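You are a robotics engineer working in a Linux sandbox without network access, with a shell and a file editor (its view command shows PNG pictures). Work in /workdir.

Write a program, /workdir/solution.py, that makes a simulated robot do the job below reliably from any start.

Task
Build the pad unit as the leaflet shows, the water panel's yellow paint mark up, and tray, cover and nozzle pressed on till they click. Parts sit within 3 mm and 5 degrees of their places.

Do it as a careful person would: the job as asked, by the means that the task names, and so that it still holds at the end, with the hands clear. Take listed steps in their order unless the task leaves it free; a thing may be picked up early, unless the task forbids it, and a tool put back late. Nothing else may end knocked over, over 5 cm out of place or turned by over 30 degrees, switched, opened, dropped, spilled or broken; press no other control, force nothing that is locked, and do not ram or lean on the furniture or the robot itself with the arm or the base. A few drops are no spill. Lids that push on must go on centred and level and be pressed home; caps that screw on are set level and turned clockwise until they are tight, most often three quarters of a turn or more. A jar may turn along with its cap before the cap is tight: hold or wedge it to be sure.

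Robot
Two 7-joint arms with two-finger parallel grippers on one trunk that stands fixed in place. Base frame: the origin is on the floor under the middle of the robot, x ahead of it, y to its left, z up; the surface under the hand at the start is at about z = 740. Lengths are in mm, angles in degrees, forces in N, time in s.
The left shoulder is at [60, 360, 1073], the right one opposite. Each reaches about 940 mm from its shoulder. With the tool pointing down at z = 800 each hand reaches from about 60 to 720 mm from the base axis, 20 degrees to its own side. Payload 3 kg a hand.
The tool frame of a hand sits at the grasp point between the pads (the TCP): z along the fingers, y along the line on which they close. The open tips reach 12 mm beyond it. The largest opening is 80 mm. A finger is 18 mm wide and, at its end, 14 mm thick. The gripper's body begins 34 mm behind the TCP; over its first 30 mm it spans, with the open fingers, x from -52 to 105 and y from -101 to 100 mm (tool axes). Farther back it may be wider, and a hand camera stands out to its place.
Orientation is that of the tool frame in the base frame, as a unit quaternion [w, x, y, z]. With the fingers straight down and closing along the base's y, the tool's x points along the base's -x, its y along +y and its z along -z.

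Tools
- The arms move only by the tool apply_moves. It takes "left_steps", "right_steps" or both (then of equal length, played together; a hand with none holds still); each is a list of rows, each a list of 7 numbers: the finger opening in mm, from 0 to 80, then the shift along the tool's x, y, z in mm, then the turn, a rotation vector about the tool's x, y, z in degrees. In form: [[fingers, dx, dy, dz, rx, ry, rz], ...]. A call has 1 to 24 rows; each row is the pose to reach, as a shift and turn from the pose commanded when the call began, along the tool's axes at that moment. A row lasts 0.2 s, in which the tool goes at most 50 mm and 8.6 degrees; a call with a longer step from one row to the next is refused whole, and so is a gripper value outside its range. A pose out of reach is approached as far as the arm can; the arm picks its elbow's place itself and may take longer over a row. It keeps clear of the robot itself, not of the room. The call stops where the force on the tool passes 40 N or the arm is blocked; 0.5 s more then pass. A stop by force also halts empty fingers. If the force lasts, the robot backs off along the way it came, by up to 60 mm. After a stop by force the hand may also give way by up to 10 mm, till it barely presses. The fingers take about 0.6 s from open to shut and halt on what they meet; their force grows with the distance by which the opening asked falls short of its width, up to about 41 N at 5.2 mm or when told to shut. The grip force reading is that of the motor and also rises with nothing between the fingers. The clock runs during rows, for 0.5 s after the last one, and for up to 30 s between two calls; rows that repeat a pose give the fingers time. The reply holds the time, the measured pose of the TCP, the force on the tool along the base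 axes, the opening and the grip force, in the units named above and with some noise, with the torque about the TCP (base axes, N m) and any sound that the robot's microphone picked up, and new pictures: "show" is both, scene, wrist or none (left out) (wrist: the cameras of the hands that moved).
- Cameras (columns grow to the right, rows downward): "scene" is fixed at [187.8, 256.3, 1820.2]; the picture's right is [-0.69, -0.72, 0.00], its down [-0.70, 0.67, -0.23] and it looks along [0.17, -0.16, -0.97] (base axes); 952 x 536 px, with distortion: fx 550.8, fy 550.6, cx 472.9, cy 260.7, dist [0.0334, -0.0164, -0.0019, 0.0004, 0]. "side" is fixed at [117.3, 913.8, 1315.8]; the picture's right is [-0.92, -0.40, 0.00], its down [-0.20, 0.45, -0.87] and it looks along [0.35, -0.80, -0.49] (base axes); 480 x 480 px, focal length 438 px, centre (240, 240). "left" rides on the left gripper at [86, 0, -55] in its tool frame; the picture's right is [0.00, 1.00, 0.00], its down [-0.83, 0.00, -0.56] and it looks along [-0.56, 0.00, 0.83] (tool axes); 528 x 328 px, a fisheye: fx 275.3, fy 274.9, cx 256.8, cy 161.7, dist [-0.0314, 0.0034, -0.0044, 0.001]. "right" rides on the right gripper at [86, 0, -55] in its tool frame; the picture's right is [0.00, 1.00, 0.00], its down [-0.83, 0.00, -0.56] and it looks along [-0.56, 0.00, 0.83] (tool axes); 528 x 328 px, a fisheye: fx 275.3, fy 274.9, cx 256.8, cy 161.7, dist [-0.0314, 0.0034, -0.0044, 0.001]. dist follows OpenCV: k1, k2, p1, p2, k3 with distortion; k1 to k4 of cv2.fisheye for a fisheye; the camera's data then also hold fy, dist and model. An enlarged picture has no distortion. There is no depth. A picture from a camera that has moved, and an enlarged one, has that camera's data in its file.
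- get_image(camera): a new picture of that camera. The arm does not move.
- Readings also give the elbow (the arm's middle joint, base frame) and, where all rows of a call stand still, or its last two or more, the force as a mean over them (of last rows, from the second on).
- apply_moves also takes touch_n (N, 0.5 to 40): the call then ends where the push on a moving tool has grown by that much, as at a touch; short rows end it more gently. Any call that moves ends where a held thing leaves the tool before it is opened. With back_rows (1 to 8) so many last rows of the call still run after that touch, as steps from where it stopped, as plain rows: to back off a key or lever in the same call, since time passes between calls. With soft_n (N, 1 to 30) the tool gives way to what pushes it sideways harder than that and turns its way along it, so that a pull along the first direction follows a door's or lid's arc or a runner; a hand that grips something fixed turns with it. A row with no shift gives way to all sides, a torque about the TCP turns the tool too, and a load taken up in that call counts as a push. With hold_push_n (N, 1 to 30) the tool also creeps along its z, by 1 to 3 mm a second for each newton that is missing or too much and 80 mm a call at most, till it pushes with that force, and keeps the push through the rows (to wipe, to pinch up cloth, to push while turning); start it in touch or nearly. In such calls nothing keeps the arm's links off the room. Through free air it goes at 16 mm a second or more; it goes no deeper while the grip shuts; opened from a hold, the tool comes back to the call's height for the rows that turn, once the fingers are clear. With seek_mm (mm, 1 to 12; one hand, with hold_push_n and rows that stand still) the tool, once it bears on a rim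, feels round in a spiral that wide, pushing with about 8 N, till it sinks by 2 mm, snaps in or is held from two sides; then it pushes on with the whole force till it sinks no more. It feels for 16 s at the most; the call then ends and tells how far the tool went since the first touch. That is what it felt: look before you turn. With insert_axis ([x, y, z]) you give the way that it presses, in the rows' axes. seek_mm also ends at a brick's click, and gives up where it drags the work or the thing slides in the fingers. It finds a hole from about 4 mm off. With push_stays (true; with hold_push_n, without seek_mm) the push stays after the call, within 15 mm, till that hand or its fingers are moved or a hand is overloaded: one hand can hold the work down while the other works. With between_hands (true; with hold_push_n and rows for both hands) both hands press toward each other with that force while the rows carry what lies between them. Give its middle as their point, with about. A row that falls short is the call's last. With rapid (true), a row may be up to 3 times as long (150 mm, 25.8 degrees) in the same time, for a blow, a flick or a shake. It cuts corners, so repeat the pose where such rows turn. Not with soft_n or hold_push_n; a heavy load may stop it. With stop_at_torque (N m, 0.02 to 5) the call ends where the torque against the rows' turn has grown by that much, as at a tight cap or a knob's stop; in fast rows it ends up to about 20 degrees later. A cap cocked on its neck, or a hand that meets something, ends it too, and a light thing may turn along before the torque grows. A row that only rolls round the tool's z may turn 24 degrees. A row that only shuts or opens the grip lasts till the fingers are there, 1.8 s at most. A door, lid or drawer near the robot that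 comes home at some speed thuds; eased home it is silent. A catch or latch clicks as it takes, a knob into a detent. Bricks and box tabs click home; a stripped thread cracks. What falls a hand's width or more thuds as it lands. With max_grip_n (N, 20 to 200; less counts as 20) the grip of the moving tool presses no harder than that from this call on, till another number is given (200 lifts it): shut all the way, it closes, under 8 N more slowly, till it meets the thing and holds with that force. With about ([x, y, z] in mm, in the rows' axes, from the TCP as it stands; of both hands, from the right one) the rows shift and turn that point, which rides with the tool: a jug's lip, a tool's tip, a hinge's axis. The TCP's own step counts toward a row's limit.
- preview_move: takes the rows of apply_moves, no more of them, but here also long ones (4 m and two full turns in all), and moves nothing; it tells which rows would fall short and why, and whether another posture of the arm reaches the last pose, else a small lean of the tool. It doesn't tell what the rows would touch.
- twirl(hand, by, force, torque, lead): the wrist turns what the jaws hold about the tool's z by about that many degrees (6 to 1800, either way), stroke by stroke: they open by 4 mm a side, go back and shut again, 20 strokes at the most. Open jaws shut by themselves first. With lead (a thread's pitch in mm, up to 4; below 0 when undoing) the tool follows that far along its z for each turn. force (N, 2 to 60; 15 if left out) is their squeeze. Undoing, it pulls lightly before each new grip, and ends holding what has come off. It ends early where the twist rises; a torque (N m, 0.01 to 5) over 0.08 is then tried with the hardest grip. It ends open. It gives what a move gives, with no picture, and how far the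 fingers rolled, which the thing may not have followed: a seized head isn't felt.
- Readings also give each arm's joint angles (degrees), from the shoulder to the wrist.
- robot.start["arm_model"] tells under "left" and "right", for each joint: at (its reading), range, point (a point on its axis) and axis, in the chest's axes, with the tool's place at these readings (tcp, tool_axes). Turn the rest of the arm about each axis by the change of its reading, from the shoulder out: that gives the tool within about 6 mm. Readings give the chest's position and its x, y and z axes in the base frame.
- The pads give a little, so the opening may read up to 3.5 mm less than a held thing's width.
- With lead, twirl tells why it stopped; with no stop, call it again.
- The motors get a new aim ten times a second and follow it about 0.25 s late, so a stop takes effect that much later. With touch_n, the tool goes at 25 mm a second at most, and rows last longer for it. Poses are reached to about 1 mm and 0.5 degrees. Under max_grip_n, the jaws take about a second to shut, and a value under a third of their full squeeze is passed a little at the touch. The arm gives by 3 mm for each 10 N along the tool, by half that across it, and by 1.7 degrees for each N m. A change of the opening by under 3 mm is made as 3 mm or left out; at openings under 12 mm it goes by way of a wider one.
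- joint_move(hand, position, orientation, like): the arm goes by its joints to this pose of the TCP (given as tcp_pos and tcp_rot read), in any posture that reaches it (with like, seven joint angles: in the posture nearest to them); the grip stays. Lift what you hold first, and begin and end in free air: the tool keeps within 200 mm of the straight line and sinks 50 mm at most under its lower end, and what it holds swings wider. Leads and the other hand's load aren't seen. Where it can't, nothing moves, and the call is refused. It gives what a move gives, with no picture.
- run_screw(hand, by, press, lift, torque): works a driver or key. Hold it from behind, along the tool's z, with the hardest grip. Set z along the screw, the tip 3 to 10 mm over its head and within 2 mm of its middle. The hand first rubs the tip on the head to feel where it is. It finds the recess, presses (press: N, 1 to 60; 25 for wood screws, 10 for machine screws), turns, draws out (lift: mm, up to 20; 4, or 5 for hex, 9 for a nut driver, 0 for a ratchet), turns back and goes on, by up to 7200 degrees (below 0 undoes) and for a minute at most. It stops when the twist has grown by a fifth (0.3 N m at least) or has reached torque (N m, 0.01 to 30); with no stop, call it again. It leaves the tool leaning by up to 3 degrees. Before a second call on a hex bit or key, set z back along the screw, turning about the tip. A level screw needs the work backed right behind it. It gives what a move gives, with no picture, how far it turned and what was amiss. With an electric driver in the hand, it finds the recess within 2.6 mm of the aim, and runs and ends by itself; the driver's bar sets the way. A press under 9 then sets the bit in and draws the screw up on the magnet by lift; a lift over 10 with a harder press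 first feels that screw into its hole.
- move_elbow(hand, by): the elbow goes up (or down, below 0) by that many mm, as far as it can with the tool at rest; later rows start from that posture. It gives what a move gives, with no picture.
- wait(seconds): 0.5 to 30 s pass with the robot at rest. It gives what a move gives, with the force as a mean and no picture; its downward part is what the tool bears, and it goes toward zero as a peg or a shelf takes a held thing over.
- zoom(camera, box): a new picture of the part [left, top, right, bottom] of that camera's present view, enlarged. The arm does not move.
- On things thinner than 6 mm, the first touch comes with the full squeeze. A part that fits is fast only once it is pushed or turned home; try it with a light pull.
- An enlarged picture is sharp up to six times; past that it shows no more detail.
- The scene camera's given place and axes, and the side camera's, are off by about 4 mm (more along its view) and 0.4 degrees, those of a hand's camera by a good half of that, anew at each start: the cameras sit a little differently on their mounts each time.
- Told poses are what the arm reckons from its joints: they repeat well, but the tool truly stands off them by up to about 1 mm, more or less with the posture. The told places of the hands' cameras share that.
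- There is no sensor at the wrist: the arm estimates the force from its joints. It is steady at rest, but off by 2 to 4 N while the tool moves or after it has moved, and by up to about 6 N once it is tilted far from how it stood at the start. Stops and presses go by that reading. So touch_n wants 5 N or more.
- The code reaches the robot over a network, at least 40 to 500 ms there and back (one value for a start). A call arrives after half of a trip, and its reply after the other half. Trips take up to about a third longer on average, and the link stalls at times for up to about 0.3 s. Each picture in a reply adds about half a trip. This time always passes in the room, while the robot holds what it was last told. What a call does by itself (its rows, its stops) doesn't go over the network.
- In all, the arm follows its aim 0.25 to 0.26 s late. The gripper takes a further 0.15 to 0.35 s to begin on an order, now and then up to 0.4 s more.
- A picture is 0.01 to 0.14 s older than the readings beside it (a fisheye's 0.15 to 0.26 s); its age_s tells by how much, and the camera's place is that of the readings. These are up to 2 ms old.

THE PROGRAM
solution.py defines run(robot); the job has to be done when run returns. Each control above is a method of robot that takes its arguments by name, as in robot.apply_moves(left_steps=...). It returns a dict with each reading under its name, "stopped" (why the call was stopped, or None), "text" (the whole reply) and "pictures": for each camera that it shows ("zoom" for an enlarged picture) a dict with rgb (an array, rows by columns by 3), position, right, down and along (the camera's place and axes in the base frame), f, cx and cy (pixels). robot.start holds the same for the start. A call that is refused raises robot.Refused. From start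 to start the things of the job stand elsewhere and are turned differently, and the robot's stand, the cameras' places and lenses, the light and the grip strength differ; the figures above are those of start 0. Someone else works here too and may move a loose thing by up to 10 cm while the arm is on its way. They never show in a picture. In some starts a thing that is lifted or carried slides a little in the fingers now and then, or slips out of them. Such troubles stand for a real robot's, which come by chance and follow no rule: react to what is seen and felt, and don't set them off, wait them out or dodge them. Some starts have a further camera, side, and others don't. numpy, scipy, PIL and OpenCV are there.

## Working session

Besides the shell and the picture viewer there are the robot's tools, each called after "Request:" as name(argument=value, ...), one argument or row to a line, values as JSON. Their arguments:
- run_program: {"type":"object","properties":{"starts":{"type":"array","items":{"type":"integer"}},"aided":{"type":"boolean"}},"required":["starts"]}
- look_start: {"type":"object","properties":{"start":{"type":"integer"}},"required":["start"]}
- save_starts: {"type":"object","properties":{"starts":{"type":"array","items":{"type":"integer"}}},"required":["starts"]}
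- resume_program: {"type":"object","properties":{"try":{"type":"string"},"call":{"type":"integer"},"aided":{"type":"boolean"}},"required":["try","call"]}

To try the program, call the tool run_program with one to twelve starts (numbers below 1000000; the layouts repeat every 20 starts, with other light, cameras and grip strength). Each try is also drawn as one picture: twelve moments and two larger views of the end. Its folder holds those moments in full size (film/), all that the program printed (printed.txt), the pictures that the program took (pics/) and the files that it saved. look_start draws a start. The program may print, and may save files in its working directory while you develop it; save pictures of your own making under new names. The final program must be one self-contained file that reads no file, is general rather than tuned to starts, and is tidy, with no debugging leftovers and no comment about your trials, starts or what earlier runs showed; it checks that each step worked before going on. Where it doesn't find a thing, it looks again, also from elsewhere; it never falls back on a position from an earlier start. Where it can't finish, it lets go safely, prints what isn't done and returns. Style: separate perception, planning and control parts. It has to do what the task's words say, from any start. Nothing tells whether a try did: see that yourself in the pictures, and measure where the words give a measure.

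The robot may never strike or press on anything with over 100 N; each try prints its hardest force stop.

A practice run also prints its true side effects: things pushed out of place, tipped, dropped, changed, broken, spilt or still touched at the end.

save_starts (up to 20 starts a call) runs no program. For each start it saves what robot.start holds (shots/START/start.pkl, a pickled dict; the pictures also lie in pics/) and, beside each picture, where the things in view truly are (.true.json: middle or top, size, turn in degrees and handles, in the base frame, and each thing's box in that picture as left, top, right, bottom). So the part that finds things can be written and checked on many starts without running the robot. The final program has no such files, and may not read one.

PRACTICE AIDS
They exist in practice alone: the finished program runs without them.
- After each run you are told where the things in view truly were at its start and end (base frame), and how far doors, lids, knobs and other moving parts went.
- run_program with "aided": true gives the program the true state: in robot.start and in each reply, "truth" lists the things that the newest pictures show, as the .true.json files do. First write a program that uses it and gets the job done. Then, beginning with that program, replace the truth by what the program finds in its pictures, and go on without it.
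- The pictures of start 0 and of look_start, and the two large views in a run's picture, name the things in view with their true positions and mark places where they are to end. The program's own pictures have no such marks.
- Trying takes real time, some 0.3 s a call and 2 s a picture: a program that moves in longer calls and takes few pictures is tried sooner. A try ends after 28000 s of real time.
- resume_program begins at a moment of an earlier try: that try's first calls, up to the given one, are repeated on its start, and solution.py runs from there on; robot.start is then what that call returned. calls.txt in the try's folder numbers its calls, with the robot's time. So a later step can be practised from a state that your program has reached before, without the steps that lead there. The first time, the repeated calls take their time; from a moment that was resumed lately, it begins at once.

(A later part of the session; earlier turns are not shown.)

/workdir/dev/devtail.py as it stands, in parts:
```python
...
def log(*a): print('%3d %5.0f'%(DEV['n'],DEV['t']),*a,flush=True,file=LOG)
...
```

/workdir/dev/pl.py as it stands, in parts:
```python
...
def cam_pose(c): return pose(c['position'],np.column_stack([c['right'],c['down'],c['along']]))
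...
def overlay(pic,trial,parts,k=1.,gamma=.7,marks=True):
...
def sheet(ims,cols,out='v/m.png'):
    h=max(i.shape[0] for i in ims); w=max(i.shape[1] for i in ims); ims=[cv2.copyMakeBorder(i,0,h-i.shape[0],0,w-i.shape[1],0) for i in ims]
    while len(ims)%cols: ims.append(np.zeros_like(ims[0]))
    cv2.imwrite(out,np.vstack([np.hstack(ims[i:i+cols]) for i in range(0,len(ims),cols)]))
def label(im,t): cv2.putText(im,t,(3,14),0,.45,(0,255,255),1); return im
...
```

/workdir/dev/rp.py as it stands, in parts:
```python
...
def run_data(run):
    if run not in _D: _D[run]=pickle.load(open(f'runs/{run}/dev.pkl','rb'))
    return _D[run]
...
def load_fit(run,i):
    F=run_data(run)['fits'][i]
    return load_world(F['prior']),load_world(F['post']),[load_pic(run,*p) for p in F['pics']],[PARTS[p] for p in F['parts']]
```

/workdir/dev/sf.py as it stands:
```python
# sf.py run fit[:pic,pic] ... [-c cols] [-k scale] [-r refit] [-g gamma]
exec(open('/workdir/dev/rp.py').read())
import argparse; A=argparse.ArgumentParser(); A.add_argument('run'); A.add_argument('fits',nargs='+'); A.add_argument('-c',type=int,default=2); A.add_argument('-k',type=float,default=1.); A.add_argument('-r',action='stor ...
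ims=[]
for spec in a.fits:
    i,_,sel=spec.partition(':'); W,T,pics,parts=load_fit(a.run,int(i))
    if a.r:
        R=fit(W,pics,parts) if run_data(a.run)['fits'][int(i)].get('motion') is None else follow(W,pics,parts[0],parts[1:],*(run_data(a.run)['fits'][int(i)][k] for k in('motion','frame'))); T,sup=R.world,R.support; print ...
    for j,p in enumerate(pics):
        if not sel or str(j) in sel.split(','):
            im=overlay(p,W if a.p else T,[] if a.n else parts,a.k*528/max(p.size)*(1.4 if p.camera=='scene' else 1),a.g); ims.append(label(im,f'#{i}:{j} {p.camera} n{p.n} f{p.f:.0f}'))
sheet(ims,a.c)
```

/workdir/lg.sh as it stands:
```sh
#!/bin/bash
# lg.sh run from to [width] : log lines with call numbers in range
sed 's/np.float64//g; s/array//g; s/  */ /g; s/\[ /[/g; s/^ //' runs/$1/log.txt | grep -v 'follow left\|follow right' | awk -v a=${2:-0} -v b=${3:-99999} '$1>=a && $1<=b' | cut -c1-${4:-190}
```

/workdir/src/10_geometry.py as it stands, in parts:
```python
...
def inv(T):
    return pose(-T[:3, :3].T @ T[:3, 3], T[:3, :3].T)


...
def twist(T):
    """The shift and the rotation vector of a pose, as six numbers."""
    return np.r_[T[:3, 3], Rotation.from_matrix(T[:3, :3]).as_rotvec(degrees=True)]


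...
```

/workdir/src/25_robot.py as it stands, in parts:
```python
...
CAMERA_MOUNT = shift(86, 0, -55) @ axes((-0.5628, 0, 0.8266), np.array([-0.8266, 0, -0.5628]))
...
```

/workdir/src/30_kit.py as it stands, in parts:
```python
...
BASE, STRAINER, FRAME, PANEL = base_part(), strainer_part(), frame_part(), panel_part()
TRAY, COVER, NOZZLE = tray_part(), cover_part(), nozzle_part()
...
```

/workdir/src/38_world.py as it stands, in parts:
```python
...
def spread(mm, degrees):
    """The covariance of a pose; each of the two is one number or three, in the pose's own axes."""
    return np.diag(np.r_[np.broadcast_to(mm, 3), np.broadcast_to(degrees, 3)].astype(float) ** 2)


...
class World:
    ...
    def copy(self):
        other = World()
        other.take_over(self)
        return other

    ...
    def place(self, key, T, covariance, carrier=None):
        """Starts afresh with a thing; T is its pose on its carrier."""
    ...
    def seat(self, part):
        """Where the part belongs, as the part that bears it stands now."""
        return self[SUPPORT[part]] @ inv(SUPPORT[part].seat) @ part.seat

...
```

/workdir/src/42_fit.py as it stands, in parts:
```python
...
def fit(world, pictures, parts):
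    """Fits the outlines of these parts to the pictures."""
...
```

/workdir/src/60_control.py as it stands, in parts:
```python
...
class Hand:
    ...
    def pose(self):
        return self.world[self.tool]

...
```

View /workdir/v/m.png

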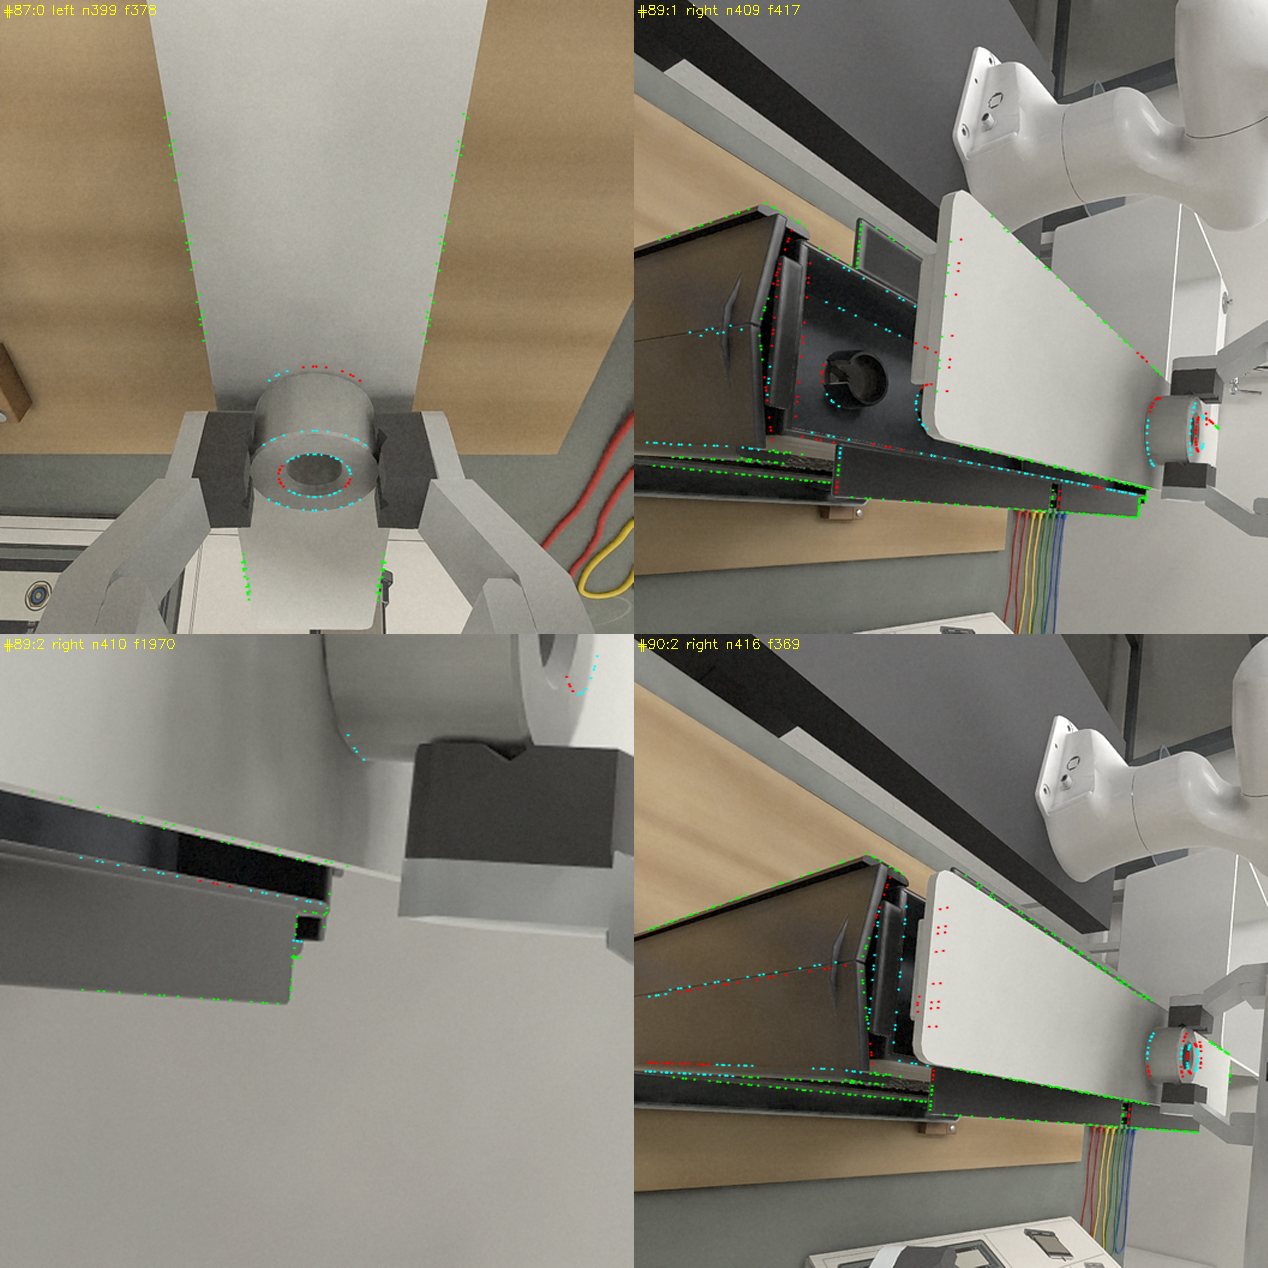

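```bash
cd /workdir; cat dev/chain.py; cat > dev/rel.py <<'EOF'
# rel.py runs : error of part relative to its bearer (truth minus belief) at each look of a held part, and at the end
import re,sys,numpy as np,collections
S=collections.defaultdict(list)
for run in sys.argv[1:]:
    last=None; seq=collections.defaultdict(list)
    for l in open(f'{run}/log.txt'):
        if ' follow ' in l and '#' in l:
            last=[(m[1],np.array(m[2].split(),float)) for m in re.finditer(r'(\w+) \d\.\d\d d\S+ T-B\[([^\]]*)\]',l)]
        elif '  > ' in l and last and len(last)>1:
            seq[last[0][0]].append(('F' if 'FINAL' in l else '',last[0][1]-last[1][1]))
    for p,v in seq.items():
        S[p].append((run[-2:],v))
for p,rows in S.items():
    print(p)
    for r,v in rows: print('  ',r,' '.join('%s(%.1f %.1f %.1f)'%(t,*e) for t,e in v))
EOF
python dev/rel.py runs/024_start3[0-35-9]
```

```text
# chain.py run first last : replays the logged fits with the present estimator, carrying the differences along
import sys; _m=__name__; __name__='x'
exec(open('/workdir/dev/rf.py').read())
exec('\n'.join(l for l in open('src/46_eyes.py').read().split('class Eyes')[0].split('\n')))
def unloosened(F,W,parts):
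    if F.get('motion') is not None: return F['motion'],F['frame']
    if not F['tag'].startswith('follow'): return None,None
    notes=eval(F['tag'][6:]); bar=.42; k=2
    for j,n in enumerate(notes):
        if n>=bar-.001: k=j; bar=n+.04
    p=parts[0]; held=W.carrier[p] in('left tool','right tool')
    motion,frame=(SLIP,W[W.carrier[p]]) if held else (flat(3,2),p.solids.at(W[p]).middle) if len(parts)==1 else (spread(2,1),W[p])
    for k in range(k,-1,-1):
        V=W.copy(); V.loosen([p],-(.02,1,8)[k]*motion*.99,frame)
        if np.linalg.eigvalsh(V.covariance).min()>-1e-3: break
    else: V=W
    e,v=np.linalg.eigh(V.covariance); W.covariance=v*e.clip(0)@v.T; return motion,frame
def chain(run,first,last,only=None,quiet=False):
    old=new=None; out={}
    for i in range(first,min(last+1,len(run_data(run)['fits']))):
        F=run_data(run)['fits'][i]
        if F['tag'] in('identify','tour') or 'pads' in F['parts'] or (only and F['parts'][0] not in only): continue
        W,T,pics,parts=load_fit(run,i); tr=truth_centres(run,i,T); motion,frame=unloosened(F,W,parts)
        if old:
            L=W.copy()
            for k in [k for k in W.slot if k in W and k in old]:
                if W.carrier[k]==old.carrier[k] and np.less(apart(W.local[k],old.local[k]),(.01,.01) if isinstance(k,Part) and k is not FRAME else (2,1)).all():
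                    d=inv(old.local[k])@new.local[k]
                    if 'tool' in str(k): d=between(pose(),d,np.clip(np.linalg.norm(twist(W.local[k]))/max(np.linalg.norm(twist(old.local[k])),1e-6),0,1))
                    W.local[k]=W.local[k]@d
            for k in W.parts:
                if k in old and W.carrier[k]!=old.carrier[k] and k not in W.mounted and 'tool' in str(old.carrier[k]):
                    W.local[k]=W.local[k]@inv(old[k])@new[k]
                if k in old and 'tool' in str(W.carrier[k]) and old.carrier[k] is BASE:
                    W.local[k]=W.local[k]@between(pose(),inv(old[k])@new[k],0)
        R=explain(W,pics,parts) if motion is None else follow(W,pics,parts[0],parts[1:],motion,frame)
        T2=R.world if R else W; p=parts[0]; old,new=T,T2; out[i]=(W,T2,pics,parts,tr)
        if not quiet: print(i,p.name,'held' if 'tool' in str(W.carrier[p]) else '    ',''.join(q.camera[0] for q in pics).ljust(9),
          ' '.join('%.2f:%3.0f'%(r.support[p],r.evidence)+' *'[r is R] for r in DEV['follow']) if motion is not None else '',tb(T,tr,p),'->',tb(T2,tr,p),'d%.1f/%.1f'%apart(W[p],T2[p]),*[tb(T2,tr,q) for q in parts[1:2]],flush=True)
    return out
if _m=='__main__': chain(sys.argv[1],int(sys.argv[2]),int(sys.argv[3]),sys.argv[4:])
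strainer
   30 (0.1 1.2 0.4) (-0.2 0.8 0.8) (0.3 1.3 0.3) F(0.5 0.8 -0.1)
   31 (0.2 -0.1 -0.1) (0.1 -0.1 -0.3) (0.3 0.6 -0.1) F(0.3 0.3 -0.1)
   32 (-0.2 -0.3 0.5) (-0.1 0.1 -0.3) (0.3 0.3 -0.1) F(0.2 0.2 0.0)
   33 (-0.2 0.2 0.1) (0.0 0.4 0.0) (0.4 0.2 0.3) F(0.1 0.1 0.2)
   35 (0.2 0.8 0.1) (-0.4 0.2 0.4) (0.1 1.1 0.1) F(0.4 0.6 -0.1)
   36 (0.0 -0.3 0.1) (0.1 0.1 -0.2) (0.1 0.4 0.0) F(0.1 0.2 0.2)
   37 (0.5 -0.2 -0.2) (-0.1 0.3 -0.3) (0.4 -0.1 0.0) F(0.4 0.6 0.1)
   38 (-0.4 0.3 0.6) (0.1 0.6 0.6) (0.1 1.0 0.4) F(0.4 0.6 0.0)
   39 (0.0 0.0 0.1) (0.4 0.9 0.0) (0.1 0.4 -0.4) F(-0.3 0.3 -0.2)
frame
   30 (0.1 0.4 1.0) (-0.3 0.5 1.2) (0.1 0.0 0.9) (0.2 0.1 1.0) F(0.2 -0.2 0.3)
   31 (0.1 0.2 0.9) (0.1 1.1 0.9) (-0.2 0.5 0.6) (-0.5 -0.1 -0.5) F(-0.3 -0.3 -0.1)
   32 (0.3 0.1 -0.7) (0.3 0.1 0.3) (0.8 -0.6 0.1) (0.5 -0.7 0.5) F(0.4 -0.5 0.0)
   33 (0.2 1.1 1.1) (-0.3 0.8 0.9) (-0.4 0.9 0.8) (-0.1 0.9 0.9) F(-0.5 0.7 0.0)
   35 (0.1 -0.3 -0.7) (0.7 -0.2 0.6) (0.0 -0.3 -0.3) (0.4 -0.5 -0.1) F(-0.2 0.3 0.3)
   36 (0.3 0.2 1.0) (0.0 0.4 0.4) (-0.1 0.7 0.5) (0.0 1.3 0.0) F(-0.2 0.9 0.2)
   37 (-0.3 0.6 1.4) (-0.8 0.1 1.8) (-0.1 -0.6 1.2) (0.0 -0.2 1.5) F(0.7 -0.1 0.6)
   38 (-0.8 0.4 1.1) (-0.1 0.2 0.7) (0.1 -0.3 0.6) (0.1 -0.2 1.4) F(0.0 -0.5 0.4)
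   39 (0.8 1.0 1.2) (0.9 0.5 2.5) (0.0 0.2 2.8) (0.6 -0.0 1.7) F(0.3 -0.3 0.5)
panel
   30 (-0.6 -0.9 1.0) (0.2 -1.1 1.7) (0.2 -1.2 1.3) (0.1 -0.7 1.4) (-0.7 -1.4 1.6) (0.2 -1.9 1.5) (-0.3 -2.4 0.8) (-0.3 -1.6 1.3) F(1.2 -1.4 1.5)
   31 (1.3 1.3 0.9) (0.8 0.7 1.5) (1.1 0.5 0.8) (0.7 0.3 1.9) (1.3 1.1 2.1) (0.8 0.4 2.5) (0.4 -0.4 2.8) (0.6 0.1 3.1) F(1.1 0.4 3.1)
   32 (1.1 -2.2 0.1) (0.9 -1.4 1.2) (0.9 -1.8 1.1) (0.8 -2.2 0.6) (0.6 -1.8 0.9) (0.9 1.3 1.8) (-0.2 -0.2 2.6) (-1.0 -0.4 2.6) F(0.8 0.0 1.7)
   33 (0.8 -0.6 0.9) (1.5 -0.7 0.5) (1.1 0.0 0.1) (0.7 0.2 0.3) (0.4 0.0 0.2) (0.0 0.2 0.9) (-0.1 0.8 0.1) (0.3 -0.9 0.3) F(2.7 -1.7 1.0)
   35 (0.6 -2.1 0.5) (1.4 -2.4 0.3) (1.2 -1.6 0.6) (1.4 -2.0 1.3) (1.5 -2.2 1.3) (-0.3 -2.0 0.9) (0.3 -1.8 0.8) (0.4 -0.9 0.9) F(0.8 -0.5 0.9)
   36 (0.6 -0.4 1.2) (0.6 -0.9 0.7) (0.9 -0.9 1.2) (1.6 -1.8 1.5) (2.1 -1.5 1.4) (-1.5 -0.3 1.9) (-1.3 -0.8 1.3) (0.2 -1.5 1.4) F(-0.2 -0.4 2.0)
   37 (0.0 -1.4 0.6) (1.0 -0.5 0.2) (0.6 -1.4 1.6) (0.8 -1.7 1.3) (0.5 -0.4 1.9) (-1.0 0.0 1.8) (-0.2 -0.8 1.9) (-0.6 -1.8 2.7) F(-0.4 -0.9 2.0)
   38 (-0.5 0.2 1.5) (0.7 0.0 2.4) (0.1 0.1 2.6) (0.2 -0.4 3.2) (-0.3 -0.3 2.6) (-1.1 -1.0 1.8) (-0.6 -0.3 1.1) (0.0 -0.9 1.4) F(0.0 -0.5 1.5)
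   39 (0.5 -0.2 1.0) (1.2 -0.2 0.5) (1.1 0.4 -0.2) (0.6 0.3 0.3) (0.7 0.2 0.4) (-0.9 -0.1 0.6) (-1.0 -0.9 1.0) (2.0 -0.4 2.3) F(2.7 0.8 0.0) (-1.1 -1.7 0.1) (-1.2 0.5 0.8) (-2.3 -0.4 0.6) F(-0.8 -0.6 2.4)
tray
   30 (0.3 -1.6 -1.0) (0.8 -1.6 -1.1) (0.8 -1.5 -1.0) F(1.0 -1.4 -1.5)
   31 (1.3 0.9 0.4) (0.2 0.8 1.1) (0.9 0.8 1.2) F(0.2 0.2 0.4)
   32 (1.6 1.5 -0.9) (1.1 1.0 -0.8) (0.7 1.0 -1.1) F(1.4 1.4 -1.9)
   33 (1.9 0.8 -0.9) (1.7 1.3 -1.9) (1.0 0.7 -2.0) F(1.2 1.3 -1.9)
   35 (2.2 -1.9 -1.4) (2.0 -2.1 -1.9) (1.8 -2.1 -1.3) F(0.6 0.4 -0.3)
   36 (1.9 -1.1 -0.8) (1.6 -0.9 -0.6) (1.7 -0.9 -1.1) F(0.7 -0.5 -0.4)
   37 (0.7 1.5 -0.5) (0.2 2.2 -1.3) (0.5 2.1 -0.8) F(0.2 1.0 0.1)
   38 (1.4 0.8 -1.2) (0.6 1.5 -1.0) (0.9 0.7 -1.2) F(1.0 1.0 -1.9)
   39 (1.1 0.9 1.1) (1.3 0.8 0.4) (1.1 0.8 0.2) F(1.0 0.7 0.2)
cover
   30 (-0.2 -0.7 0.6) (0.4 -0.2 -0.6) F(-0.2 -0.4 -0.1)
   31 (-0.1 -3.6 0.5) (0.2 -4.2 0.0) (0.1 -2.5 0.1) (0.3 -0.7 0.1) (-0.1 -0.3 -0.5) F(-0.1 -0.1 -0.2)
   32 (-0.1 -0.3 0.1) (-0.4 -0.2 -0.5) F(-0.3 -0.3 -0.1)
   33 (-0.6 -0.4 -0.4) (-0.3 -0.2 -0.2) F(0.1 -0.5 -0.1)
   35 (0.1 -1.1 0.1) (-0.3 -0.4 -0.5) F(-0.1 -0.4 -0.1)
   36 (-1.0 0.3 0.4) (-0.4 -0.1 0.6) F(-0.1 -0.2 0.0)
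   37 (-0.4 -0.3 0.6) (0.1 0.0 0.2) F(-0.2 0.3 -0.1)
   38 (-0.1 -0.8 0.1) (-0.1 -0.8 0.0) F(-0.2 -0.5 -0.2)
   39 (0.0 0.5 -0.2) (-0.3 -0.5 -0.1) F(0.1 -0.4 -0.1)
nozzle
   30 (0.1 0.3 0.2) (0.2 0.2 0.1) F(-0.6 0.0 1.1)
   31 (0.4 -0.3 0.6) (0.4 0.2 0.4) F(-0.3 0.6 1.0)
   32 (0.6 0.5 0.4) (0.2 0.1 0.3) F(-0.2 -0.1 1.0)
   33 (0.2 0.1 0.1) (0.5 -0.1 -0.2) F(-0.3 -0.2 1.0)
   35 (0.2 -0.1 0.0) (-0.4 0.3 0.5) F(0.0 0.1 0.8)
   37 (-0.2 -0.5 0.5) (-0.2 -0.8 0.5) F(-0.2 -0.5 0.7)
   38 (0.4 0.2 0.6) (-0.2 0.1 -0.2) F(-0.2 0.2 1.2)
   39 (-0.1 -0.3 5.1) (-0.8 0.2 5.9) F(-0.1 -0.7 0.4)
```

```bash
cd /workdir; export OMP_NUM_THREADS=1; for s in 30 32 33 38; do grep -B1 "FINAL True tray" runs/024_start$s/log.txt | head -1 | cut -c1-70; done; cat > /tmp/t.py <<'EOF'
exec(open('/workdir/dev/rp.py').read())
ims=[]
for spec in sys.argv[1:]:
    run,i,sel=spec.split(':'); run='024_start'+run
    W,T,pics,parts=load_fit(run,int(i))
    V=W.copy(); V.place(TRAY,inv(V[FRAME])@V.seat(TRAY),spread(.01,.01),FRAME)
    R=fit(V,pics,[FRAME,BASE]); print(R.support.values(),[p.camera for p in pics])
    for j in map(int,sel.split(',')):
        p=pics[j]; ims.append(label(overlay(p,R.world,[TRAY],1.3*528/max(p.size),.45,False),f'{run} {i}:{j} {p.camera}'))
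sheet(ims,2)
EOF
python /tmp/t.py 32:$(grep -B1 "FINAL True tray" runs/024_start32/log.txt | head -1 | sed 's/.*#\([0-9]*\) .*/\1/'):0,1,2,3
```

```text
323   364 #68 follow 0.79:53,0.79:56,0.80:57* lllrrs tray 0.80 d2.0/1.
320   362 #68 follow 0.76:39,0.77:45*,0.79:37 llrrrss tray 0.77 d2.0/0
323   438 #68 follow 0.80:83*,0.80:82,0.80:76 llrrrss tray 0.80 d1.4/0
320   372 #69 follow 0.74:40,0.75:43*,0.75:34 llrrrs tray 0.75 d1.7/1.
dict_values([np.float64(0.6728750330668536), np.float64(0.7195406690051134)]) ['left', 'left', 'right', 'right', 'right', 'scene', 'scene']
```

View /workdir/v/m.png

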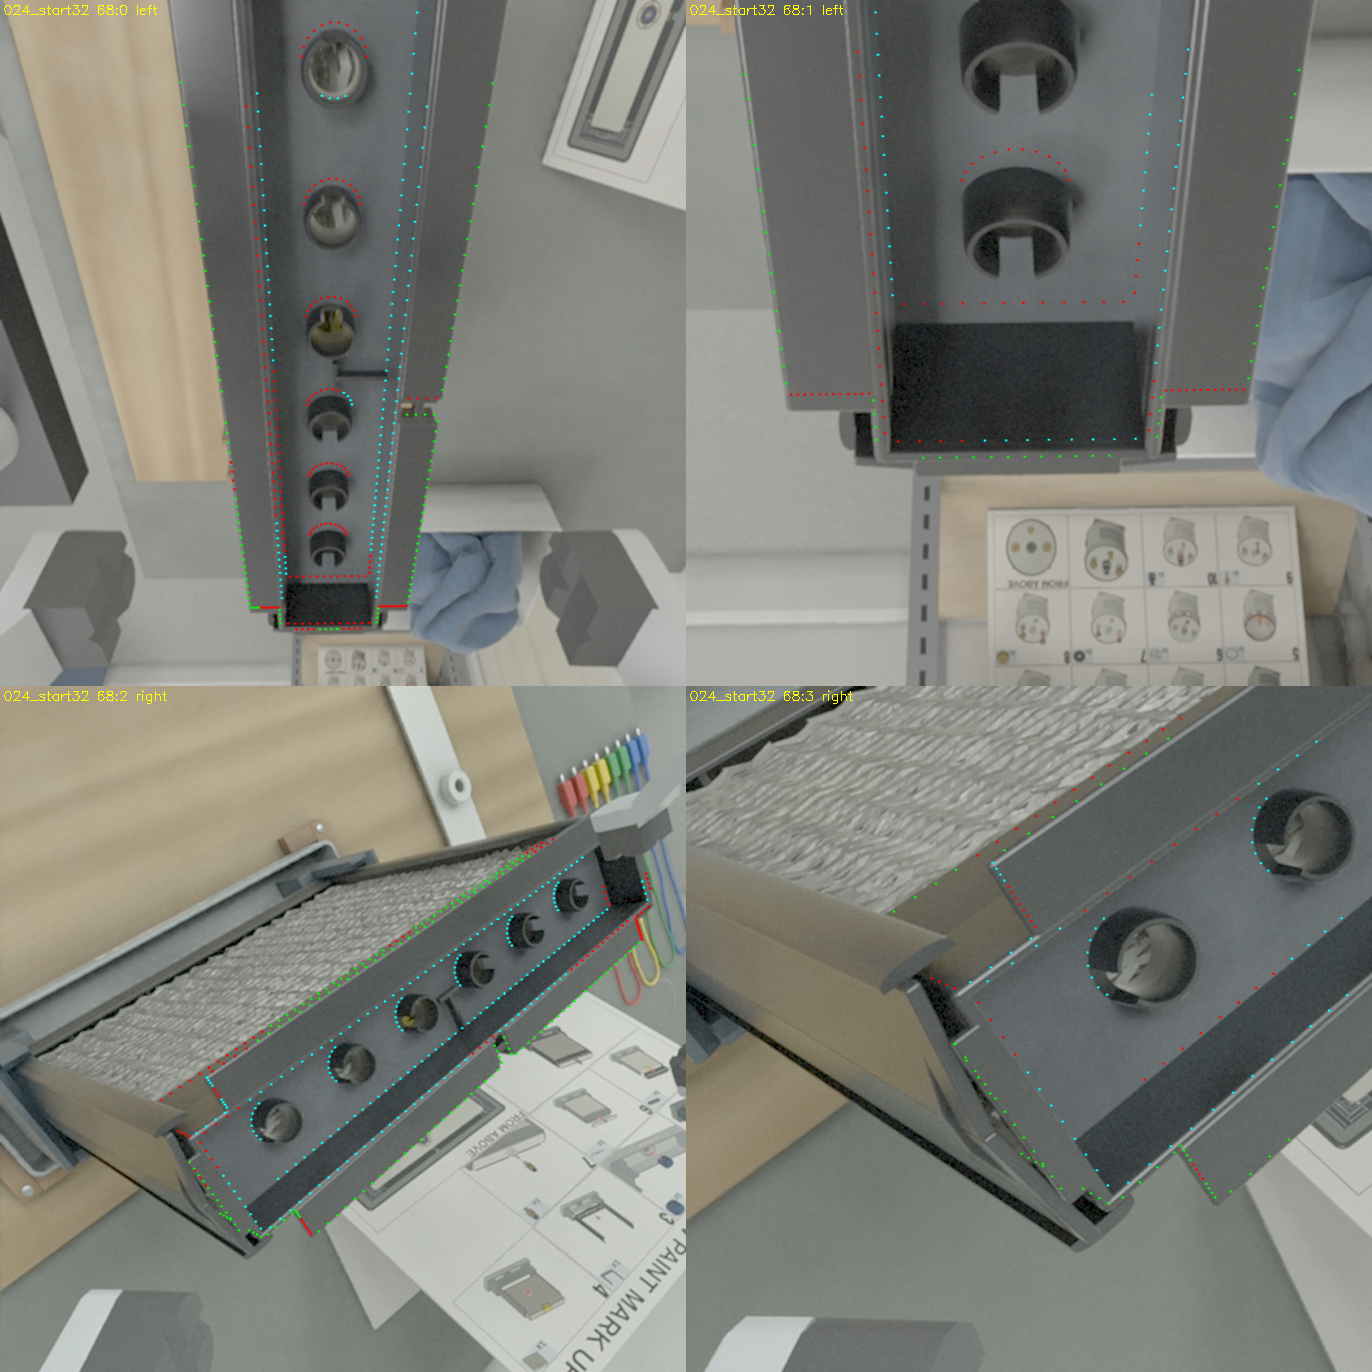

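```bash
cd /workdir; export OMP_NUM_THREADS=1; cat > /tmp/t.py <<'EOF'
exec(open('/workdir/dev/rp.py').read())
import collections
S=collections.defaultdict(list)
for s in (30,31,32,33,35,36,37,38,39):
    D=run_data(f'024_start{s}'); F=D['fits']
    for h in('left','right'):
        m=lambda i:twist(inv(CAMERA_MOUNT)@F[i]['post']['local'][h])
        sd=lambda i:np.sqrt(np.diag(F[i]['post']['covariance'])[F[i]['post']['slot'][h]])
        c=json.load(open(f'runs/024_start{s}/pics/000_{h}.json')); st=D['start']; w,x,y,z=st[h+'_tcp_rot']
        told=twist(inv(CAMERA_MOUNT)@inv(pose(st[h+'_tcp_pos'],Rotation.from_quat([x,y,z,w]).as_matrix()))@cam_pose(c))
        print(s,h[0],'told',np.round(told,1),'cal',np.round(m(1),1),'end-cal',np.round(m(-1)-m(1),1))
    for f in F:
        p=f['parts'][0]; L=f['post']['local']; car=f['post']['carrier'].get(p)
        if car in('left tool','right tool') and len(f['parts'])>1 and len(f['pics'])>2:
            o='left tool' if car=='right tool' else 'right tool'
            S[p,car].append(np.r_[twist(L[car])[:3],twist(L[o])[:3]])
print(sd(1),sd(-1))
for k,v in S.items(): print(k,len(v),np.round(np.mean(v,0),1),np.round(np.std(v,0),1))
EOF
python /tmp/t.py
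```

```text
30 l told [-0.6 -0.3 -0.1  0.   0.2 -0.1] cal [ 0.3 -0.8 -4.9  0.   0.  -0. ] end-cal [-0.1  0.3  0.8  0.1 -0.   0. ]
30 r told [ 0.5 -1.   0.  -0.   0.1 -0.1] cal [ 0.9  0.6 -2.7 -0.   0.  -0.1] end-cal [ 0.1  0.4  0.7  0.1 -0.  -0. ]
31 l told [-0.3  0.5  0.8 -0.   0.   0.1] cal [-0.4  0.8  0.1 -0.  -0.  -0.1] end-cal [-0.1  0.3  0.6  0.2 -0.   0. ]
31 r told [-1.4  0.5  0.6 -0.   0.   0.1] cal [ 1.1 -0.  -1.4 -0.   0.1 -0. ] end-cal [ 0.3 -0.2  0.7 -0.1 -0.1  0. ]
32 l told [ 0.5  0.5  0.6  0.1  0.1 -0. ] cal [-2.4  0.6  1.4 -0.  -0.1  0. ] end-cal [-0.6  0.5  0.5  0.2  0.3 -0. ]
32 r told [-0.1  0.8  1.   0.   0.1 -0. ] cal [-0.4 -0.8 -2.7  0.  -0.1 -0.1] end-cal [ 0.6  0.3  0.8  0.1 -0.3 -0. ]
33 l told [ 0.3  0.1  0.4 -0.   0.1 -0.2] cal [-0.6  0.5 -0.9 -0.  -0.   0. ] end-cal [-0.2  0.3  0.8  0.   0.  -0. ]
33 r told [-0.1  1.   1.  -0.1  0.1 -0.1] cal [-0.4  0.2 -1.3 -0.  -0.  -0. ] end-cal [ 0.4 -0.2  0.7 -0.1 -0.2 -0. ]
35 l told [-0.4  0.   0.6  0.  -0.  -0. ] cal [ 1.7  2.9 -2.4 -0.1  0.1 -0.1] end-cal [ 0.1  0.6  0.8  0.3 -0.1 -0. ]
35 r told [-0.6 -0.3 -0.1  0.2 -0.  -0. ] cal [-0.9  1.7 -0.3 -0.1 -0.   0.1] end-cal [ 0.3 -0.1  0.7 -0.1 -0.1  0.1]
36 l told [-0.7  0.1  0.8 -0.   0.1 -0. ] cal [-1.3 -0.6 -4.7 -0.  -0.1  0. ] end-cal [-0.4  0.4  0.7  0.2  0.1  0. ]
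36 r told [-0.8 -0.5 -0.1  0.   0.  -0. ] cal [-0.4  1.7 -5.1 -0.1  0.   0.1] end-cal [ 0.1  0.8  0.4  0.4 -0.   0. ]
37 l told [ 0.2  0.5  0.6 -0.  -0.1  0. ] cal [ 1.9  1.3 -6.  -0.1  0.1 -0.1] end-cal [ 0.2  0.6  0.5  0.3 -0.1 -0.1]
37 r told [-0.5  0.5  0.8  0.  -0.   0. ] cal [-0.4  0.3 -0.5 -0.  -0.   0. ] end-cal [ 0.2  0.1  0.7 -0.  -0.1 -0. ]
38 l told [ 0.3 -0.4  0.2  0.  -0.  -0. ] cal [ 0.3  2.1  2.8 -0.1  0.   0. ] end-cal [-0.1  0.4  0.8  0.1  0.   0. ]
38 r told [ 1.   0.1  0.7  0.  -0.   0. ] cal [-0.4 -0.9 -3.5  0.   0.   0.1] end-cal [ 0.2 -0.4  0.7 -0.2 -0.1  0. ]
39 l told [-0.5  0.1  0.8 -0.  -0.   0.1] cal [ 1.3 -0.9 -3.6  0.   0.1  0. ] end-cal [-0.2  0.6  0.6  0.4  0.  -0. ]
39 r told [-0.4 -0.6  0.1  0.  -0.   0.1] cal [-1.1  1.  -0.5 -0.  -0.   0. ] end-cal [ 0.   0.3  0.5  0.1  0.1 -0.1]
[0.48 0.41 0.33 0.21 0.2  0.16] [0.17 0.19 0.21 0.04 0.03 0.04]
('frame', 'right tool') 24 [ 0.3 -0.1  0.9 -0.4 -0.3  1.1] [0.2 0.2 0.3 0.5 0.2 0.5]
('panel', 'right tool') 41 [-0.  -0.2 -0.  -0.1  0.1  0.7] [0.3 0.3 0.3 0.4 0.2 0.5]
('panel', 'left tool') 33 [-0.1  0.1  0.1 -0.2 -0.1  0.5] [0.2 0.3 0.3 0.3 0.2 0.4]
('tray', 'right tool') 9 [-0.8  0.6 -0.4 -0.2 -0.7  1. ] [0.9 0.1 0.1 0.1 0.3 1. ]
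('cover', 'left tool') 19 [-1.2 -0.4  1.4 -0.3  0.1  1.3] [0.6 0.4 0.4 0.2 0.3 0.4]
('nozzle', 'right tool') 9 [ 0.1 -0.   0.6 -0.4 -0.1  1.4] [0.3 0.2 0.2 0.6 0.1 0.2]
('strainer', 'left tool') 8 [-0.  -0.2  1.1 -0.3  0.5  0.2] [0.3 0.1 0.2 0.1 0.1 0.1]
('tray', 'left tool') 18 [-1.3 -0.6  0.2 -0.3  0.5  1.1] [0.5 0.2 0.8 0.1 0.2 0.5]
('nozzle', 'left tool') 4 [ 0.2  0.1  0.3 -0.9  0.4  1.5] [0.2 0.3 0.1 0.6 0.2 0.1]
('frame', 'left tool') 12 [ 0.3  0.3  0.5 -0.8  0.4  1.1] [0.3 0.1 0.4 0.5 0.2 0.3]
('cover', 'right tool') 2 [-1.8  0.7  1.2 -0.3 -0.2  1.4] [0.  0.1 0.  0.  0.1 0. ]
```

```bash
cd /workdir; export OMP_NUM_THREADS=1; for s in 30 31 32 33 35 36 37 38 39; do echo -n "$s "; grep -B1 "FINAL False panel" runs/024_start$s/log.txt | grep -o "[lrs]* panel [0-9.]* d[^;]*" | tr '\n' '|'; echo; done; ls runs/024_start35; ls runs/024_start35/film | tail -5; ls runs/024_start35/pics | tail -3; cat runs/024_start35/pics/$(ls runs/024_start35/pics | grep json | tail -1) | head -c 600
```

```text
30 llrrrsss panel 0.80 d0.7/0.3 T-B[ 1.9 -0.3  0.7] y-90.0 t0|
31 lllrrs panel 0.83 d0.5/0.2 T-B[ 2.1 -0.1  2.5] y91.0 t0|
32 llrrss panel 0.85 d1.9/0.2 T-B[ 0.9 -0.2  0.9] y-90.0 t0|
33 lllrrsss panel 0.72 d1.6/1.1 T-B[ 2.5 -1.   0.5] y90.0 t0|
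35 llrrrs panel 0.73 d0.4/0.1 T-B[0.8 1.1 0.2] y-90.0 t0|
36 llrrrs panel 0.77 d0.7/0.4 T-B[-0.4  0.6  1.4] y-90.0 t0|
37 llrrs panel 0.65 d1.1/0.5 T-B[0.3 0.1 1.4] y-90.0 t0|
38 llrrrs panel 0.79 d0.6/0.3 T-B[0.8 0.  0.6] y-90.0 t0|
39 lllrrsss panel 0.83 d2.6/0.4 T-B[ 3.5  1.7 -0.7] y91.0 t0|llrrsss panel 0.64 d1.6/0.4 T-B[ 0.2 -1.2  1.6] y91.0 t0|
calls.txt
dev.pkl
film
film.png
log.txt
pics
printed.txt
solution.py
07_212s.png
08_270s.png
09_358s.png
10_443s.png
11_521s.png
461_zoom.png
462_zoom.json
462_zoom.png
{"position": [175.8, 138.5, 1817.2], "right": [-0.5563, -0.831, 0.0], "down": [-0.7441, 0.4982, -0.4451], "along": [0.3699, -0.2476, -0.8955], "f": 3193.0, "cx": 720.3, "cy": 583.4, "age_s": 0.055}
```

```bash
cd /workdir; export OMP_NUM_THREADS=1; ./lg.sh 024_start39 250 290 175 | grep -v "aim reset"; python dev/sf.py 024_start39 64:0,3,4,5 -c 2 -k 1.1
```

```text
258 328 #62 follow 0.79:-24*,0.81:-29,0.71:-25 lllrsss panel 0.79 d0.8/0.4 T-B[0.5 1.5 -0. ] y91.0 t0; frame 0.62 d0.9/0.3 T-B[1.4 1.6 -0.6] y-90.0 t0; base 0.58 d0.6/0.1 T-B[
258 328 > panel off [-1.4 -0.1 110.2 0.3 -0.5 -0.5] doubt [1.14 1.28 1.05] ('slid', ([-0.3, 0.3, 0.5, -0.3, 0.2, 0.6]))
267 340 #63 follow 0.64:-15*,0.76:-17,0.58:-29 lllrss panel 0.64 d1.6/0.6 T-B[0.2 0.5 0.4] y91.0 t1; frame 0.00 d0.1/0.1 T-B[1.2 1.4 -0.6] y-90.0 t0; base 0.48 d0.1/0.1 T-B[-0
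267 340 > panel off [-0.1 -0.9 14.8 -0.4 0.3 0.1] doubt [1.14 1.4 1.24] ('slid', ([-0.6, 0.3, 0.6, -0.2, -0.3, 0.3]))
268 347 down [-0.6 0.5 -1.1] False [-0.3 -2.4 0.7]
275 348 #64 follow 0.51:-20,0.62:-20,0.62:-17* lllrss panel 0.62 d2.6/1.1 T-B[2.5 0.6 1.7] y91.0 t0; frame 0.00 d0.7/0.2 T-B[0.5 1. -0.6] y-90.0 t0; base 0.50 d0.7/0.2 T-B[-1.
275 348 > panel off [3. 0.6 -2.5 0.6 -1. 0.5] doubt [3.83 3.25 4.32] ('slid', ([-1.4, 0.6, 2. , -1.1, 0.2, -0.1]))
286 356 #65 follow 0.83:-13*,0.80:-19,0.80:-28 lllrrsss panel 0.83 d2.6/0.4 T-B[3.5 1.7 -0.7] y91.0 t0; frame 0.64 d0.2/0.2 T-B[0.8 0.9 -0.7] y-90.0 t0; base 0.56 d0.3/0.2 T-B
286 356 > FINAL False panel off [2.7 1.8 -0.2 0.7 -1.1 0.4] doubt [1.18 1.52 1.52]
286 356 again panel ('right', '1.9', ([0., 0., 113., 127., 127., 0.]), 65, ([39., -1., 0., 110., -0., 72., -52.]), None)
```

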